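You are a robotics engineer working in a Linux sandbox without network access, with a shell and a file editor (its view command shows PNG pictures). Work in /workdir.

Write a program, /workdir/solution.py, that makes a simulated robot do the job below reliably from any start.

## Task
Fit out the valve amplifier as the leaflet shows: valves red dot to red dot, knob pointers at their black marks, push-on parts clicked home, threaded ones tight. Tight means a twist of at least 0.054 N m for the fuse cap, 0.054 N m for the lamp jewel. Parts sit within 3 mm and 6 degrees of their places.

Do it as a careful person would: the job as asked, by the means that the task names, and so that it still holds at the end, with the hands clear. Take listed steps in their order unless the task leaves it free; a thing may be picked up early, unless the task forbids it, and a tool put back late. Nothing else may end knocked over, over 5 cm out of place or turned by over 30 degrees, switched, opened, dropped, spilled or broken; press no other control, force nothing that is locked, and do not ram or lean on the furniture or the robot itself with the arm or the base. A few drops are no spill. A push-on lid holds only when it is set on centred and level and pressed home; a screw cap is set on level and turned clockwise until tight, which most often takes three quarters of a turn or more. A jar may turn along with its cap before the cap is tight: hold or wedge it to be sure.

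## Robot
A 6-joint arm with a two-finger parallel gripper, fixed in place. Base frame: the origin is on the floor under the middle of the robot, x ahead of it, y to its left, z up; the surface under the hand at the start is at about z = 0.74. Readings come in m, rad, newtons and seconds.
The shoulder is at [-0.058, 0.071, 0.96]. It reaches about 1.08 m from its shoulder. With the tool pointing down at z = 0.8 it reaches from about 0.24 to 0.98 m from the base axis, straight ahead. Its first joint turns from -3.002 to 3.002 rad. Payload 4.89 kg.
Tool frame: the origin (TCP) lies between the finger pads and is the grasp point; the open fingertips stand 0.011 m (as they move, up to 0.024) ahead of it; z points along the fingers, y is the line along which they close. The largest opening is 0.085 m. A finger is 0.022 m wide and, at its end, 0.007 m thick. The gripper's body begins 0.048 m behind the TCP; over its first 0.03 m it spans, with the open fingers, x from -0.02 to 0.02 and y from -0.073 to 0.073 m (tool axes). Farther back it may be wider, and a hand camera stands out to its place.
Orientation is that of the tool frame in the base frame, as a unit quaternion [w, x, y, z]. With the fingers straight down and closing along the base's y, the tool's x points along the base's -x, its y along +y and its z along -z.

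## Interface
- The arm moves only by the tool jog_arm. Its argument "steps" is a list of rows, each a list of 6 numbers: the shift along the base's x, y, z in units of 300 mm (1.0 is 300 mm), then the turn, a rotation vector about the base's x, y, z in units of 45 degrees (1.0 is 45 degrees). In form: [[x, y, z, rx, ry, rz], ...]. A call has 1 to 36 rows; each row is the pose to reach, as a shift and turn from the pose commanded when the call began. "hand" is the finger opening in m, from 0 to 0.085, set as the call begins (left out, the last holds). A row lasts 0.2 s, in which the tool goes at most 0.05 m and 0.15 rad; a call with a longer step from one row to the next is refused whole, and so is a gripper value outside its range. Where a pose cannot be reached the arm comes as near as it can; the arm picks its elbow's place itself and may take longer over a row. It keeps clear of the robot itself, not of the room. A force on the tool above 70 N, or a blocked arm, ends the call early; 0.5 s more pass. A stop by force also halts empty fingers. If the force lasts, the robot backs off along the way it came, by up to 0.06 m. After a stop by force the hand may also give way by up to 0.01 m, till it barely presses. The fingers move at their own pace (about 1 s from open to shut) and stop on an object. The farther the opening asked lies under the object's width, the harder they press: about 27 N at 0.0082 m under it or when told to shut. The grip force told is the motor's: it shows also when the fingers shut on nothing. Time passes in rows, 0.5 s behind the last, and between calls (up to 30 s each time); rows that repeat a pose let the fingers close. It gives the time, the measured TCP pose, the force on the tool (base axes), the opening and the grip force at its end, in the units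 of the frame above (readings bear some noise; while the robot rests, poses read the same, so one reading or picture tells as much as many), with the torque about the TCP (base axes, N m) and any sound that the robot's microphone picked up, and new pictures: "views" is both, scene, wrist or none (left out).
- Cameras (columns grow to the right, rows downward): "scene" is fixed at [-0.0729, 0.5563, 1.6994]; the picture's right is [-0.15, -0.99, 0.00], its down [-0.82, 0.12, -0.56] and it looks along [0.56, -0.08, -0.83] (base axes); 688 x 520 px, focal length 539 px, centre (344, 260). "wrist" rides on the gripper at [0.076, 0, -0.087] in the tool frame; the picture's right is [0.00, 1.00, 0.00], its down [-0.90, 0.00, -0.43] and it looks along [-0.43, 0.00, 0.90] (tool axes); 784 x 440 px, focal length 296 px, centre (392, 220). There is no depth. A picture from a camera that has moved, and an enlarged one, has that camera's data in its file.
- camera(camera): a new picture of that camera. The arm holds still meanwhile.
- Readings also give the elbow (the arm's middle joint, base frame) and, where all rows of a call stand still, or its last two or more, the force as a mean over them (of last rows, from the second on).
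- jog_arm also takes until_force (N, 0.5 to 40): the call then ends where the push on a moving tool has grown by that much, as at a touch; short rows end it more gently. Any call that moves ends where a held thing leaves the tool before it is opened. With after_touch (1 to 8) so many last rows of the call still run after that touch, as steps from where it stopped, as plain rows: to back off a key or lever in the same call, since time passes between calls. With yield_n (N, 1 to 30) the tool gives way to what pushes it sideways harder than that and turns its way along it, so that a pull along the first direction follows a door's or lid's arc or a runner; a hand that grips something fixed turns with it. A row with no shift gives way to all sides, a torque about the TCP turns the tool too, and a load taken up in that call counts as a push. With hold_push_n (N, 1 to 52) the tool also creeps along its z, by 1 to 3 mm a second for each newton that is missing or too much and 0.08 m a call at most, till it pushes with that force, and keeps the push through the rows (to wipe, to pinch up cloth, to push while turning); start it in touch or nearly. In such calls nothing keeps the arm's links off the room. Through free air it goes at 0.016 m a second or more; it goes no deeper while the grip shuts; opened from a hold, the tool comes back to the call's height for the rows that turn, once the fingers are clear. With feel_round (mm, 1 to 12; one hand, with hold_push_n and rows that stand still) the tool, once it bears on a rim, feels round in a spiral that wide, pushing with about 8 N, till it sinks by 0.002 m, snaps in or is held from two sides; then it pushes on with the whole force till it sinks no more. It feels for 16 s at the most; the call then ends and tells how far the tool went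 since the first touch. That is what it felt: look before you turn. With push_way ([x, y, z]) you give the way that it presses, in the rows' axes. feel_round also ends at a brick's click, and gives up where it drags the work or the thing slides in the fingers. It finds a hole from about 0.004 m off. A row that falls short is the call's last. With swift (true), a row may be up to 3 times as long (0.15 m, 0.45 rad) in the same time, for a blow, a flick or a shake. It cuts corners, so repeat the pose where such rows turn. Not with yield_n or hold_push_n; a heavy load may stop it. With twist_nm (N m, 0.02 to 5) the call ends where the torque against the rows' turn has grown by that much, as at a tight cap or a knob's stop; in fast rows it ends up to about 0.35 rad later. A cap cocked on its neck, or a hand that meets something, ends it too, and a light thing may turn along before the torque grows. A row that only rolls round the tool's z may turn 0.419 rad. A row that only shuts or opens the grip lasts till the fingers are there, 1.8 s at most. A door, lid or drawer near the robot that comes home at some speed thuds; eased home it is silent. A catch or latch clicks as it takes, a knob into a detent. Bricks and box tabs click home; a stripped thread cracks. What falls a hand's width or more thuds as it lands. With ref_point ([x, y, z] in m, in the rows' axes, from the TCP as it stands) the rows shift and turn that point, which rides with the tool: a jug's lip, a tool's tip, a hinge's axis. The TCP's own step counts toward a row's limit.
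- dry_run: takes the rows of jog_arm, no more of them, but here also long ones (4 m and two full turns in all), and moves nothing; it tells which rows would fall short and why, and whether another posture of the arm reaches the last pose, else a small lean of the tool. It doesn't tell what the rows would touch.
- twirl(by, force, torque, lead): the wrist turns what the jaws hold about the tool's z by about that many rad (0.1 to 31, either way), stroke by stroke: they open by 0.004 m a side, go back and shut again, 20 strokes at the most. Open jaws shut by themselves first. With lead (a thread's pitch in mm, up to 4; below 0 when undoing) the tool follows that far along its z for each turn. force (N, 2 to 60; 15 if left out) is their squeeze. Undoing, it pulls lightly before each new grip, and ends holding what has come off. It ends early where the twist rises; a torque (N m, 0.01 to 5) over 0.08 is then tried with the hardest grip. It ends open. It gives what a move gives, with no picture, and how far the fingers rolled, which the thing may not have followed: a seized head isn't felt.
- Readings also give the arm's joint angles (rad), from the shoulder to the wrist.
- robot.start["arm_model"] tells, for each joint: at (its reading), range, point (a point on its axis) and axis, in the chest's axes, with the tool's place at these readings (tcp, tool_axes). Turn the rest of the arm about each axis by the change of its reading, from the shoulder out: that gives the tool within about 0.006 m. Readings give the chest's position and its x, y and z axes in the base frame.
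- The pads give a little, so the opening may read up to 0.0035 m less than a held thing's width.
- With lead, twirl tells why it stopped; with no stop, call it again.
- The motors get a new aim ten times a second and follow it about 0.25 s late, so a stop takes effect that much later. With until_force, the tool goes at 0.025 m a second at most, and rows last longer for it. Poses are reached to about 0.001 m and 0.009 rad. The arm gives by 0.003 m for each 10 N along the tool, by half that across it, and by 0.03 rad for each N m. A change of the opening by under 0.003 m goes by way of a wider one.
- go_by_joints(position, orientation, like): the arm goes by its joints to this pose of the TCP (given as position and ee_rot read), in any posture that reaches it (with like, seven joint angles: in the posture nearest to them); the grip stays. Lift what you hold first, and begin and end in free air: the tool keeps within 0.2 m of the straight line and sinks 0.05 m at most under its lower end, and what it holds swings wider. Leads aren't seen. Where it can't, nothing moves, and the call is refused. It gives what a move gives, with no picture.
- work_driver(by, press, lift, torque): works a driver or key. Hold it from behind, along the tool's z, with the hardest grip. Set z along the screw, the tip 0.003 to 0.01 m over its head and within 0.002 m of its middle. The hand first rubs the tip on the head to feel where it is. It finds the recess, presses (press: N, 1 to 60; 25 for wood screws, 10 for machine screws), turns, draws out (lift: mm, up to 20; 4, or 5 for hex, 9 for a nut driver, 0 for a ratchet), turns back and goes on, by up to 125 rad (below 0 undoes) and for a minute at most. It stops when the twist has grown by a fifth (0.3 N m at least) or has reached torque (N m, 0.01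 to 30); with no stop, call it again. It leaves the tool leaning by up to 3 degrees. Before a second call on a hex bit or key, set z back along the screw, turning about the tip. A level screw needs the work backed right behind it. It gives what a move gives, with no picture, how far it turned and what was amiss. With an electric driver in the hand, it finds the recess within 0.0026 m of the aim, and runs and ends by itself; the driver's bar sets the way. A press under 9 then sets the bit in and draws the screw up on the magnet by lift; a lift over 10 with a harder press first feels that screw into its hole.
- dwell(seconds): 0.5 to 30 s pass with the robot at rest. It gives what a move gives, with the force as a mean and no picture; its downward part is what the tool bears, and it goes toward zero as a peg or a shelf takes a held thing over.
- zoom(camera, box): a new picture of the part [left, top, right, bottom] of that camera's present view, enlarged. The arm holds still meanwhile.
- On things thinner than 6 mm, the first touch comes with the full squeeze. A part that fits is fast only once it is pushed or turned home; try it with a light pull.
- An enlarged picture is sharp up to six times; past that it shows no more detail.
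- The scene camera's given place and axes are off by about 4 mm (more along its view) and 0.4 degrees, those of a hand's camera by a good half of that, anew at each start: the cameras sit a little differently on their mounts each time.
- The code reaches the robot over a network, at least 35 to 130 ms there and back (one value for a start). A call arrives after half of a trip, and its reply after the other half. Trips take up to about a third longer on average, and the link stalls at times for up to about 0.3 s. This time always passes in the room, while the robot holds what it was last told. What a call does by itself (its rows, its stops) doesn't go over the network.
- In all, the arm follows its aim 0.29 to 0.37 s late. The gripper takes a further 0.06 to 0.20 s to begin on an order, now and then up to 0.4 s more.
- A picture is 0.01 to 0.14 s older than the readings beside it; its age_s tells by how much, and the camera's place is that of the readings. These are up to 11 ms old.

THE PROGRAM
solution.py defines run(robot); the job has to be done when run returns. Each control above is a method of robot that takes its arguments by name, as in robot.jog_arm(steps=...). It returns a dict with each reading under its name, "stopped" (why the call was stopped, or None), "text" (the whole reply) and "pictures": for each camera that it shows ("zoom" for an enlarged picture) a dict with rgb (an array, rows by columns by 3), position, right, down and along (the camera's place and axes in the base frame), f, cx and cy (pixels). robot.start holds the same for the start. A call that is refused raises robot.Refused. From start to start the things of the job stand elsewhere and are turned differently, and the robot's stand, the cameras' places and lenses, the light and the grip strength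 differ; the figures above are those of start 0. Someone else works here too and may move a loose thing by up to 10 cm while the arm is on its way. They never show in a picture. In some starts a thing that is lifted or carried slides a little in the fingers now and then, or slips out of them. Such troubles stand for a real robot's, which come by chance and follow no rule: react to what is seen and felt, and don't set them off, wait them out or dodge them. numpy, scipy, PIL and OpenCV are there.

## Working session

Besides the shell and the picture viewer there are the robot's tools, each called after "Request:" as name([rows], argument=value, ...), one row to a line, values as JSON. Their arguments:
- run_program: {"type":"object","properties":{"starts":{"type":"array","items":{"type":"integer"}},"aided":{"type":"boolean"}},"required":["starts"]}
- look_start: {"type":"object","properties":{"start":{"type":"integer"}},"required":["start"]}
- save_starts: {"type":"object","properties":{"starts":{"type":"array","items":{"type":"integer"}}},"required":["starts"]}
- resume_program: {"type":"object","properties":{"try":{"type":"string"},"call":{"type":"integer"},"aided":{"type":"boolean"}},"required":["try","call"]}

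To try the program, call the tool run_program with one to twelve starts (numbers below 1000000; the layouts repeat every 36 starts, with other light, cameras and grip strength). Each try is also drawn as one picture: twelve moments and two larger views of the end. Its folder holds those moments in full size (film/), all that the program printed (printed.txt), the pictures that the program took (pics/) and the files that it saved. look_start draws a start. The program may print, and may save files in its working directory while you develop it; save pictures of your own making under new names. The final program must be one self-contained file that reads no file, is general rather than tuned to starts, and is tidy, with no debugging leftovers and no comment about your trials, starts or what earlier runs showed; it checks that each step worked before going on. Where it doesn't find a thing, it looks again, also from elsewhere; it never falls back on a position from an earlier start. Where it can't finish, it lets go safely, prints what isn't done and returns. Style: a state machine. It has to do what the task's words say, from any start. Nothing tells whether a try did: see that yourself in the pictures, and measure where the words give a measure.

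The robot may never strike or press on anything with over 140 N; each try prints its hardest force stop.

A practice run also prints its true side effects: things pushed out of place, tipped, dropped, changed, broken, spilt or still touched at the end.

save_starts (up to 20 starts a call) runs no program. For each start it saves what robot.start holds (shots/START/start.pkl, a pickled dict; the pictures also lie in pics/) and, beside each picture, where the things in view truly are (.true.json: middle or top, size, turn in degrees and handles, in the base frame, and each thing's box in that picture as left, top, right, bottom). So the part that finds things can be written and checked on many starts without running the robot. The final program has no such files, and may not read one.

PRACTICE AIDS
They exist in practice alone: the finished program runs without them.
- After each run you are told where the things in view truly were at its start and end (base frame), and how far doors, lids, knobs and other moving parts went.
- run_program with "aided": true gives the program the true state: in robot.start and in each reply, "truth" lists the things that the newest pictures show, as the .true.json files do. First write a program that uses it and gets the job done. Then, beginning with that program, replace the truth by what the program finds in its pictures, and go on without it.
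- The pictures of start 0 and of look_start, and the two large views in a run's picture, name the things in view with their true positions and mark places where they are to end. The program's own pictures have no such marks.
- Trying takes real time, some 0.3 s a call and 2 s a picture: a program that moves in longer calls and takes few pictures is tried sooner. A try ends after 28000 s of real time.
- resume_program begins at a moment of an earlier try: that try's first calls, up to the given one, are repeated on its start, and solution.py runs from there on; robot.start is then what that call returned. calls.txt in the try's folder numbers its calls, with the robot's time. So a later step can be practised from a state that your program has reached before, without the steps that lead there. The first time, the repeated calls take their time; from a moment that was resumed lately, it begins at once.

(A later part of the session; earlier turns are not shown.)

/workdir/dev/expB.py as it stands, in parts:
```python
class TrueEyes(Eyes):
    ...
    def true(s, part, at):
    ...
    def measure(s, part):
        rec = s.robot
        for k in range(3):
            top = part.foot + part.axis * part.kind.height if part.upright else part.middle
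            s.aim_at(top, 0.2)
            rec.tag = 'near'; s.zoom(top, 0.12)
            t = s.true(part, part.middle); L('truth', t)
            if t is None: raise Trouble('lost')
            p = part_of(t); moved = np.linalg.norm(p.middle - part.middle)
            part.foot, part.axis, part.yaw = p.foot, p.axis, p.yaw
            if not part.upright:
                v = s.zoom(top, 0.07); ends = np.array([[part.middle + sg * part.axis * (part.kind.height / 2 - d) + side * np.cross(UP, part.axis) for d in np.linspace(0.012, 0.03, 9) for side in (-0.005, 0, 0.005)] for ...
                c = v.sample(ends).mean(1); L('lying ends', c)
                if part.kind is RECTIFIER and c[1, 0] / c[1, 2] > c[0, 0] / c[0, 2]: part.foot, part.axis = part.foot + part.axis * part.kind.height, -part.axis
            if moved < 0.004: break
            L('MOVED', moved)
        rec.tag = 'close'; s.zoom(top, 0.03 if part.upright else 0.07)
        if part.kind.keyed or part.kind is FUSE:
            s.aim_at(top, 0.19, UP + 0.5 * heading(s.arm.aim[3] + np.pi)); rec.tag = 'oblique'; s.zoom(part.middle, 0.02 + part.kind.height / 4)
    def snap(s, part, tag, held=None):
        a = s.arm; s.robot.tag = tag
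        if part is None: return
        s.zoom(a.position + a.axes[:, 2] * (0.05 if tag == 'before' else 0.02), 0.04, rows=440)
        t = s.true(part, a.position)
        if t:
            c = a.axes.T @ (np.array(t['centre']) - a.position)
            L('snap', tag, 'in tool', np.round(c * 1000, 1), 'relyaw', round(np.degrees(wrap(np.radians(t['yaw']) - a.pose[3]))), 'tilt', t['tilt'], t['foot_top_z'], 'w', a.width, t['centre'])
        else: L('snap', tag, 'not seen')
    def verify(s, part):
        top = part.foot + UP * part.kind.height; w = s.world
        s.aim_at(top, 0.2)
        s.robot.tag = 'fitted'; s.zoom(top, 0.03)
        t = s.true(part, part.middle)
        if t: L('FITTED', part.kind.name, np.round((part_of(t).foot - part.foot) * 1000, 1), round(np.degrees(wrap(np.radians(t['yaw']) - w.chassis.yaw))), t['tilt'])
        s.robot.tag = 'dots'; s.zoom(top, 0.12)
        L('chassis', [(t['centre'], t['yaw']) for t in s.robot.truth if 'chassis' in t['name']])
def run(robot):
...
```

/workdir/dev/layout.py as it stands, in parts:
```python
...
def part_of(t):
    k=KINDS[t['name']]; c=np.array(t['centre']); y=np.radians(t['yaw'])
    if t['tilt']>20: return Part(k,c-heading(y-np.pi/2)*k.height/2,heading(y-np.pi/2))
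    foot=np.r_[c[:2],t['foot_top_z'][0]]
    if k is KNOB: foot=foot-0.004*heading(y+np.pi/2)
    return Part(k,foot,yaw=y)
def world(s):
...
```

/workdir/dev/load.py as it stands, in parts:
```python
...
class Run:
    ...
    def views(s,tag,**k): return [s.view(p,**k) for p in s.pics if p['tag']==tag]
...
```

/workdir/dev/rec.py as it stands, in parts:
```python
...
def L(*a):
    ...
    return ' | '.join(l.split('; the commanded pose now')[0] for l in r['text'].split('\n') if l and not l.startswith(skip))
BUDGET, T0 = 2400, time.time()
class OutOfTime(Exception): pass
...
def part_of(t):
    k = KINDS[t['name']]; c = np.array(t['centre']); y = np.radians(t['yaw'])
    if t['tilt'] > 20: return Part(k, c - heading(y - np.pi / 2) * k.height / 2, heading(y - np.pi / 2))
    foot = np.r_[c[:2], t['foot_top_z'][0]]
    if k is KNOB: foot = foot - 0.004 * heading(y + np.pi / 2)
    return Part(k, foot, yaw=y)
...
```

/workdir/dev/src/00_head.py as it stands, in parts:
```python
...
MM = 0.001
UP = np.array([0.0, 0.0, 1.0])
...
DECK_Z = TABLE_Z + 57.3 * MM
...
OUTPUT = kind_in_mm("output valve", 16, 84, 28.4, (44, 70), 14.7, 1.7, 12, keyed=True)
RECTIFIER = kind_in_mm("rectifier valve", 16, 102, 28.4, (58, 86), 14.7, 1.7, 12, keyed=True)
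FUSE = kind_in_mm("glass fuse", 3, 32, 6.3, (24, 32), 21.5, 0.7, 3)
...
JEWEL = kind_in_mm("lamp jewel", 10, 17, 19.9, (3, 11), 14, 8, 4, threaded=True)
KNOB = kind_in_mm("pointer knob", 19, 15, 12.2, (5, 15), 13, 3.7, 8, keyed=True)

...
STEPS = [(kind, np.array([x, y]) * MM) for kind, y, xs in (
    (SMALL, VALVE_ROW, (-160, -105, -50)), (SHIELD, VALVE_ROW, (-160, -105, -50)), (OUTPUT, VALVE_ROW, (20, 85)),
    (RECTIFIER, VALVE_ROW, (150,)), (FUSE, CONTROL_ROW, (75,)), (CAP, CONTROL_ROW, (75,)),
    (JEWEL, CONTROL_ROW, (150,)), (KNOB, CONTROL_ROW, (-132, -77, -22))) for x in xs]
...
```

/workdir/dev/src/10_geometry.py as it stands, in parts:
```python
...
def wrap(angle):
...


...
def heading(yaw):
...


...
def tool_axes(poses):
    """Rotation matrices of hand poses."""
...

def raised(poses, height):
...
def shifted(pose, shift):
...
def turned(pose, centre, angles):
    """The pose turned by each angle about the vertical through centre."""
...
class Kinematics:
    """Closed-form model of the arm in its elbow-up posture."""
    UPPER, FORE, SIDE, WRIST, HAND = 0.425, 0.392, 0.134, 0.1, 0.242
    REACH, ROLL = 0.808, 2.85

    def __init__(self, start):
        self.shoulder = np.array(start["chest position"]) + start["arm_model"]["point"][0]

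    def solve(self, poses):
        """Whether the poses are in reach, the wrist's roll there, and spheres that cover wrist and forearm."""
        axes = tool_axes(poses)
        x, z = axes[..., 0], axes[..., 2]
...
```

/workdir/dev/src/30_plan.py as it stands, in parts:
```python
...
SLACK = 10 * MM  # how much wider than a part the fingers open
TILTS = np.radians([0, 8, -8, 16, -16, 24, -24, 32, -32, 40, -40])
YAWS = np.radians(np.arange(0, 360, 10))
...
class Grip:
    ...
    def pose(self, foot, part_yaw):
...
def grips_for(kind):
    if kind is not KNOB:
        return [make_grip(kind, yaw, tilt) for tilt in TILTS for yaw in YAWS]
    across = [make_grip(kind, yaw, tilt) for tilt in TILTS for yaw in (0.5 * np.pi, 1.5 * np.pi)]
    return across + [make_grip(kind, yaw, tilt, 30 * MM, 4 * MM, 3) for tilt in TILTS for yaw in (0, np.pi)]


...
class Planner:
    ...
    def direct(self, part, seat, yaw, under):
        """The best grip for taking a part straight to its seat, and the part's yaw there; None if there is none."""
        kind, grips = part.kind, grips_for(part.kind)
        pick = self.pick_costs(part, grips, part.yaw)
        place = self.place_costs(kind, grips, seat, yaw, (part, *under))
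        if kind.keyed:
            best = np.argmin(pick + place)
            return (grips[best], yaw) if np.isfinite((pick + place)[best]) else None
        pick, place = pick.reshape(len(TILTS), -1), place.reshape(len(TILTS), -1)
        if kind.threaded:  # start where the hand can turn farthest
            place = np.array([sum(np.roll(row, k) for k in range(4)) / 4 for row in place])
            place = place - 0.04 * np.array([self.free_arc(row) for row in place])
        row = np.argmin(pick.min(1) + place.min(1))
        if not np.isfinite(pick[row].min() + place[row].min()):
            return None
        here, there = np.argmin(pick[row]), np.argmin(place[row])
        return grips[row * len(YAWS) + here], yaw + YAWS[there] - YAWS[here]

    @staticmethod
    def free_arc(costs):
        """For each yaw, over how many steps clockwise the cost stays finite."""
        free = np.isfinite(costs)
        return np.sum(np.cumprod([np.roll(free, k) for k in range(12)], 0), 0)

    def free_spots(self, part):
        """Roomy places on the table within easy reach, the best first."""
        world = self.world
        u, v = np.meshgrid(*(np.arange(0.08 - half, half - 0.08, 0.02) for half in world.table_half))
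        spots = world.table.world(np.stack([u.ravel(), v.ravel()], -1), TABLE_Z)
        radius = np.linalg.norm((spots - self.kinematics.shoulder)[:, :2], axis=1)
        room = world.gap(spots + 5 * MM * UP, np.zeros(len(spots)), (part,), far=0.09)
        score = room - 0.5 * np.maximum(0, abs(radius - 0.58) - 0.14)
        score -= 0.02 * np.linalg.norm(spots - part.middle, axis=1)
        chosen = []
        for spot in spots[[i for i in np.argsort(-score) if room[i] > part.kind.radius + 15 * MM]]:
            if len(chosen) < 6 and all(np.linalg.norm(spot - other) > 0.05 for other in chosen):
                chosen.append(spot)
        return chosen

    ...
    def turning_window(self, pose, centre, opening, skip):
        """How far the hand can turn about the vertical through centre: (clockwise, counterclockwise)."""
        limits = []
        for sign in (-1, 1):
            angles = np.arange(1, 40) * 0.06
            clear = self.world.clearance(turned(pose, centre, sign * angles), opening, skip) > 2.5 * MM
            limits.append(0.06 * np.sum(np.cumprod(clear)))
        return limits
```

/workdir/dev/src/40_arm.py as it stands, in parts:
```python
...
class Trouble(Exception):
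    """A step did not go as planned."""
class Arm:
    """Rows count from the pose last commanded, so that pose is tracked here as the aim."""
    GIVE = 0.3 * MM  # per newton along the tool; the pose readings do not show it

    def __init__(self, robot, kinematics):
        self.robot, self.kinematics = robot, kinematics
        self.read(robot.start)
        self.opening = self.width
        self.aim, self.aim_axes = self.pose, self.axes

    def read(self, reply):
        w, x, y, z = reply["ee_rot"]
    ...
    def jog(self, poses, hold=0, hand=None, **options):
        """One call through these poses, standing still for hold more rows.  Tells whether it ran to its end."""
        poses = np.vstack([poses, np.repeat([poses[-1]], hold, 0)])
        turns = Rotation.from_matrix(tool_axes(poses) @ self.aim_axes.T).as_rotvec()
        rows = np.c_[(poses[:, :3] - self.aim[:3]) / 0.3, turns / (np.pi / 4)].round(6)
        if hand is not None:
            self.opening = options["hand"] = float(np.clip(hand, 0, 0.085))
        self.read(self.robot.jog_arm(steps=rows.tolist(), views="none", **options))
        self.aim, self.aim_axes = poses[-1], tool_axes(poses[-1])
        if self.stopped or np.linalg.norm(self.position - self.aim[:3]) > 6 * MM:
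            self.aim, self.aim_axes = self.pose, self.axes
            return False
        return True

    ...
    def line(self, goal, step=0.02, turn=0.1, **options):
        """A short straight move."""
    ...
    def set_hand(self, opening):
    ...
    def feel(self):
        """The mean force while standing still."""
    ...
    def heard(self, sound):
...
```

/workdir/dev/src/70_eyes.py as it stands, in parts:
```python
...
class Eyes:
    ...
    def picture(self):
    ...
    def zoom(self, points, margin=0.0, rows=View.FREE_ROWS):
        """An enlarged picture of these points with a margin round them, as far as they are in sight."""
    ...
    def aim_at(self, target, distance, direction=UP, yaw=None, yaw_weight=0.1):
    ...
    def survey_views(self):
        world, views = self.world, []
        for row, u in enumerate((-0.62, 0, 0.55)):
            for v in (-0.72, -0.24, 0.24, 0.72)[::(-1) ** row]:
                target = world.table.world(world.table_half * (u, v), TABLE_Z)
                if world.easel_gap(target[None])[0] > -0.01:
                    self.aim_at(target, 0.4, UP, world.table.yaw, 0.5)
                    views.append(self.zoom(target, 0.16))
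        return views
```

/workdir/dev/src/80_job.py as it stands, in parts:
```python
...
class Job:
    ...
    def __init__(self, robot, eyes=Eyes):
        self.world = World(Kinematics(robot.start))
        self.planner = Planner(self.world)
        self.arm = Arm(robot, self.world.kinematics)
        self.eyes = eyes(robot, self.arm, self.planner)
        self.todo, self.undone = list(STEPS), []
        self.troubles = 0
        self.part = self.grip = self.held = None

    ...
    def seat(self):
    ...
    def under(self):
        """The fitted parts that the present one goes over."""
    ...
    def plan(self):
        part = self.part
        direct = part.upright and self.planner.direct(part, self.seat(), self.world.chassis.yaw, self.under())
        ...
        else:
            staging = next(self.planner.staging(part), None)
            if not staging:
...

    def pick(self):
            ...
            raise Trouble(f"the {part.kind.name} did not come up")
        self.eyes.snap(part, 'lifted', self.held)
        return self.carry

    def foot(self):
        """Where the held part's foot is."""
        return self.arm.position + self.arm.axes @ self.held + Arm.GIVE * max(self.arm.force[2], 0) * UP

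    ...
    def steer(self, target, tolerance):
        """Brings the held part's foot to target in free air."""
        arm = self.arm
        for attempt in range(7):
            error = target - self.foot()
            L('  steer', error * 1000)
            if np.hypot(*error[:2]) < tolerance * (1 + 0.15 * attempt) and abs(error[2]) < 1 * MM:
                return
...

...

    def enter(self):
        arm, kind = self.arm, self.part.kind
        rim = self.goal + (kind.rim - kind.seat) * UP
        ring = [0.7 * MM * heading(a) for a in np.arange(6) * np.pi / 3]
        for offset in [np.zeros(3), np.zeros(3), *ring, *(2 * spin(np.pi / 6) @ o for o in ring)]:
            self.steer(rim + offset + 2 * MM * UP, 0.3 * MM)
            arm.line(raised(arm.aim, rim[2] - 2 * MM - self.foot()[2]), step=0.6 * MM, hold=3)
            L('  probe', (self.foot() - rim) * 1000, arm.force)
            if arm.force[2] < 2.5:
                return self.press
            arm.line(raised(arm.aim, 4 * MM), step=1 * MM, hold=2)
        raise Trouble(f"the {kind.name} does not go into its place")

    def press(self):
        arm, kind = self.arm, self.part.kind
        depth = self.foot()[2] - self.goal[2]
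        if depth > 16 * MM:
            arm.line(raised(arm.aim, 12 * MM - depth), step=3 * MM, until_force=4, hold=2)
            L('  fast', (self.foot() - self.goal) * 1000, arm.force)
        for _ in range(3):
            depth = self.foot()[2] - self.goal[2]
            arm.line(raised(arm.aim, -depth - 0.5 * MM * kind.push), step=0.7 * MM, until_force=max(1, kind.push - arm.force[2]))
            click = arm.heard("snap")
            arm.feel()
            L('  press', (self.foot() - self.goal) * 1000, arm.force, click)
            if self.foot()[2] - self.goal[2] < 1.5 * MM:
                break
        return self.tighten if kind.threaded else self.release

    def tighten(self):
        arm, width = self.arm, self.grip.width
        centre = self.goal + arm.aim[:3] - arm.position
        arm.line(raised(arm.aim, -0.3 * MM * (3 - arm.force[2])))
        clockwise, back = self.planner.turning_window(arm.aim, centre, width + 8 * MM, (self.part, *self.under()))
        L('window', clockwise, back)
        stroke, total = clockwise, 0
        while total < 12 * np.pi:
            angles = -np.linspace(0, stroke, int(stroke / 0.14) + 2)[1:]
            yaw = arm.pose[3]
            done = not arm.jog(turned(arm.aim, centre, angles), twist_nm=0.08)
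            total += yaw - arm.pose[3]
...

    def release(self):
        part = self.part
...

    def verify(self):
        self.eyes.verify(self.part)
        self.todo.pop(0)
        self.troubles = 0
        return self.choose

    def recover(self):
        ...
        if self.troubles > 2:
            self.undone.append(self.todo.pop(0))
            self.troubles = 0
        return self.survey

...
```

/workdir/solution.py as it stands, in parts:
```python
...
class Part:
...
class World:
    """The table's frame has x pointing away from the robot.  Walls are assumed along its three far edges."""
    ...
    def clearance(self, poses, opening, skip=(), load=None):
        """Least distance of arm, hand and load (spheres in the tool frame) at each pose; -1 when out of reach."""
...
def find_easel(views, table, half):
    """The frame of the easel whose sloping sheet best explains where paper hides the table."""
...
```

```bash
cd /workdir; python3 - <<'E'
def sub(f,*pairs):
    s=open(f).read()
    for a,b in zip(pairs[::2],pairs[1::2]):
        assert a in s,(f,a); s=s.replace(a,b)
    open(f,'w').write(s)
open('dev/sub.py','w').write('''def sub(f,*pairs):
    f='/workdir/dev/'+f; s=open(f).read()
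    for a,b in zip(pairs[::2],pairs[1::2]):
        assert a in s,(f,a); s=s.replace(a,b)
    open(f,'w').write(s)
def cut(f,a,b,new):
    f='/workdir/dev/'+f; s=open(f).read(); i=s.index(a); j=s.index(b,i) if b else len(s)
    open(f,'w').write(s[:i]+new+s[j:])
''')
E
cd dev; python3 - <<'E'
from sub import *
sub('src/00_head.py','16, 102, 28.4,','16, 102, 31,','(5, 15), 13, 3.7','(5, 15), 13.5, 3.7','"pointer knob", 19,','"pointer knob", 17.5,')
sub('src/10_geometry.py','0.808, 2.85','0.813, 2.9')
sub('src/30_plan.py','32, -32, 40, -40])','32, -32, 40, -40, 48, -48])','30 * MM, 4 * MM, 3','30 * MM, 2.4 * MM, 3')
cut('src/30_plan.py','        if kind.threaded:  # start','    def free_spots','''        if kind.threaded:
            place = place + 6 / (0.2 + self.turning_room(grips, seat, yaw, (part, *under)))
        row = np.argmin(pick.min(1) + place.min(1))
        if not np.isfinite(pick[row].min() + place[row].min()):
            return None
        here, there = np.argmin(pick[row]), np.argmin(place[row])
        return grips[row * len(YAWS) + here], yaw + YAWS[there] - YAWS[here]

    def turning_room(self, grips, seat, yaw, skip):
        """For each tilt and yaw, the angle (up to a quarter turn each way) through which the hand can turn at the seat."""
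        poses = np.array([grip.pose(seat, yaw) for grip in grips])
        free = (self.world.clearance(poses, grips[0].width + STROKE_SLACK, skip) > 1.5 * MM).reshape(len(TILTS), -1)
        steps = sum(np.cumprod([np.roll(free, sign * k, 1) for k in range(10)], 0).sum(0) for sign in (-1, 1))
        return np.maximum(steps - 2, 0) * YAWS[1]

''')
sub('src/30_plan.py','TILTS = ','STROKE_SLACK = 6 * MM  # the same between the strokes that turn a thread\nTILTS = ',
'''            angles = np.arange(1, 40) * 0.06
            clear = self.world.clearance(turned(pose, centre, sign * angles), opening, skip) > 2.5 * MM
            limits.append(0.06 * np.sum(np.cumprod(clear)))''','''            clear = self.world.clearance(turned(pose, centre, sign * 0.03 * np.arange(1, 80)), opening, skip) > 1.5 * MM
            limits.append(0.03 * np.sum(np.cumprod(clear)))''')
sub('src/40_arm.py','''    GIVE = 0.3 * MM  # per newton along the tool; the pose readings do not show it
''','''    GIVE = np.array([0.15, 0.15, 0.33]) * MM  # per newton
''','''        self.aim, self.aim_axes = poses[-1], tool_axes(poses[-1])
        if self.stopped or''','''        if "on the row's line" in self.text:
            path = np.linspace(self.aim, poses[-1], 200)
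            self.aim = path[np.argmin(np.linalg.norm(path[:, :3] - self.position, axis=1))]
            self.aim_axes = tool_axes(self.aim)
            return False
        self.aim, self.aim_axes = poses[-1], tool_axes(poses[-1])
        if self.stopped or''')
sub('src/70_eyes.py','self.zoom(target, 0.16)','self.zoom(target, 0.19)')
sub('src/80_job.py',' + Arm.GIVE * max(self.arm.force[2], 0) * UP','',"self.troubles = 0\n        self.part =","self.troubles = self.stagings = 0\n        self.part =",
"            staging = next(","            self.stagings += 1\n            if self.stagings > 3:\n                raise Trouble('too many')\n            staging = next(",
"        self.eyes.snap(part, 'lifted', self.held)\n","",
"        self.todo.pop(0)\n        self.troubles = 0","        self.todo.pop(0)\n        self.troubles = self.stagings = 0",
"            self.undone.append(self.todo.pop(0))\n            self.troubles = 0","            self.undone.append(self.todo.pop(0))\n            self.troubles = self.stagings = 0",
"range(7)","range(3)","(1 + 0.15 * attempt)","(1 + 0.3 * attempt)")
cut('src/80_job.py','    def enter(self)','    def release','''    def enter(self):
        arm, kind = self.arm, self.part.kind
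        rim = self.goal + (kind.rim - kind.seat) * UP
        for attempt in range(4):
            self.steer(rim + 2.5 * MM * UP, (0.35 if kind is KNOB else 0.6) * MM)
            arm.line(raised(arm.aim, rim[2] - 1.5 * MM - self.foot()[2]), step=0.6 * MM, hold=3)
            L('  probe', (self.foot() - rim) * 1000, arm.force)
            if arm.force[2] < 2:
                return self.press
            arm.jog(arm.aim[None], hold=2, hold_push_n=5, feel_round=3, push_way=[0, 0, -1])
            arm.aim, arm.aim_axes = arm.pose, arm.axes
            L('  felt', (self.foot() - rim) * 1000, arm.force)
            if self.foot()[2] < rim[2] - 2 * MM:
                return self.press
            arm.line(raised(arm.aim, 4 * MM), step=1 * MM, hold=2)
            self.eyes.snap(self.part, 'blocked', self.held)
        raise Trouble(f"the {kind.name} does not go into its place")

    def press(self):
        arm, kind = self.arm, self.part.kind
        for attempt in range(6):
            depth = self.foot()[2] - self.goal[2]
            push = kind.push * (1 + 0.1 * attempt)
            if depth > 16 * MM and attempt == 0:
                arm.line(raised(arm.aim, 12 * MM - depth), step=2.5 * MM, until_force=6, hold=2)
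            else:
                arm.line(raised(arm.aim, -depth - 0.4 * MM * push), step=0.8 * MM, until_force=push)
            click = arm.heard("snap")
            force = arm.feel()
            L('  press', (self.foot() - self.goal) * 1000, force, click)
            if np.linalg.norm(force) > 2:
                arm.line(shifted(arm.aim, force * Arm.GIVE))
            if self.foot()[2] - self.goal[2] < 1 * MM:
                break
        return self.tighten if kind.threaded else self.release

    def tighten(self):
        arm, width = self.arm, self.grip.width
        centre = self.goal + arm.aim[:3] - arm.position
        arm.line(raised(arm.aim, -0.8 * MM))
        room, back = self.planner.turning_window(arm.aim, centre, width + STROKE_SLACK, (self.part, *self.under()))
        L('window', room, back)
        stroke, total = min(room + back, 2.8), 0

        def turn(angle, rate=0.14, **options):
            return arm.jog(turned(arm.aim, centre, np.linspace(0, angle, int(abs(angle) / rate) + 2)[1:]), **options)

        while total < 10 * np.pi:
            yaw = arm.aim[3]
            done = room > 0.1 and not turn(-room, twist_nm=0.08)
            total, room = total + wrap(yaw - arm.aim[3]), room - wrap(yaw - arm.aim[3])
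            L('  stroke', total, (arm.position - self.goal) * 1000, arm.force, arm.torque, done)
            arm.set_hand(width + STROKE_SLACK)
            turn(stroke - room)
            room = stroke
            arm.set_hand(0)
            if done:
                for k in range(5):
                    turn(-0.09, 0.05, hold=2)
                    L('  torque', arm.torque[2] - np.cross(self.goal - arm.position, arm.force)[2], arm.force)
                self.eyes.snap(self.part, 'tight', self.held)
                arm.set_hand(width + STROKE_SLACK)
                arm.set_hand(0)
                self.eyes.snap(self.part, 'tight', self.held)
                for k in range(6):
                    turn(0.03, 0.05, hold=2)
                    L('  undo', arm.torque[2] - np.cross(self.goal - arm.position, arm.force)[2], arm.force)
                self.eyes.snap(self.part, 'tight', self.held)
                turn(-0.27)
                break
        return self.release

''')
sub('rec.py','0.004 * heading','0.0024 * heading','BUDGET, T0 = 2400','BUDGET, T0 = 1700')
sub('layout.py','0.004*heading','0.0024*heading')
sub('expB.py','if part.kind.keyed or part.kind is FUSE:','if True:',"rec.tag = 'near'; s.zoom(top, 0.12)","rec.tag = 'close'; s.zoom(top, 0.03 if part.upright else 0.07)\n            t = s.true(part, part.middle)\n            if t is None or np.linalg.norm(t['centre'] - part.middle) > 0.02: rec.tag = 'near'; s.zoom(top, 0.14)",
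"        rec.tag = 'close'; s.zoom(top, 0.03 if part.upright else 0.07)\n        if True","        if True","v = s.zoom(top, 0.07);","rec.tag = 'lying'; v = s.zoom(top, 0.07);",
"        s.robot.tag = 'dots'; s.zoom(top, 0.12)\n","        s.aim_at(top, 0.2, UP + 0.5 * heading(w.chassis.yaw - np.pi / 2)); s.robot.tag = 'fitted2'; s.zoom(part.middle, 0.05)\n",
"if part is None: return","if part is None: return\n        if tag == 'trouble': s.picture(); L('after trouble', s.robot.truth)")
E
cd ..; dev/build.sh; cd dev; python3 - <<'E'
from load import *
import layout
w0=layout.world(33); r=Run('/workdir/runs/012_start69')
w=World(w0.kinematics); w.table,w.table_half,w.chassis=r.table,r.half,r.chassis
w.easel=find_easel(r.views('overview')[:3],r.table,r.half)
for kind,xy in STEPS[:11]: w.parts.append(Part(kind,w.chassis.world(xy,DECK_Z+kind.seat),fitted=True))
P=Planner(w); g=grips_for(JEWEL); seat=w.chassis.world(STEPS[11][1],DECK_Z+JEWEL.seat)
p=Part(JEWEL,np.array([0.416,0.519,0.74])); gr,yaw=P.direct(p,seat,w.chassis.yaw,[]); print(gr,P.turning_window(gr.pose(seat,yaw),seat,0.026,()))
E
cd ..; dev/build.sh dev/rec.py dev/expB.py; grep -n 'while' solution.py
```

```text
1146 solution.py
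Grip(yaw=np.float64(0.0), tilt=np.float64(0.6981317007977318), reach=np.float64(-0.007716631763548168), height=np.float64(0.028300621821292764), width=0.019899999999999998, offset=0.0, cost=np.float64(2.0943951023931953)) [np.float64(0.18), np.float64(0.32999999999999996)]
1250 solution.py
594:        while rows:
605:        """The mean force while standing still."""
915:        while state:
1095:        while total < 10 * np.pi:
```

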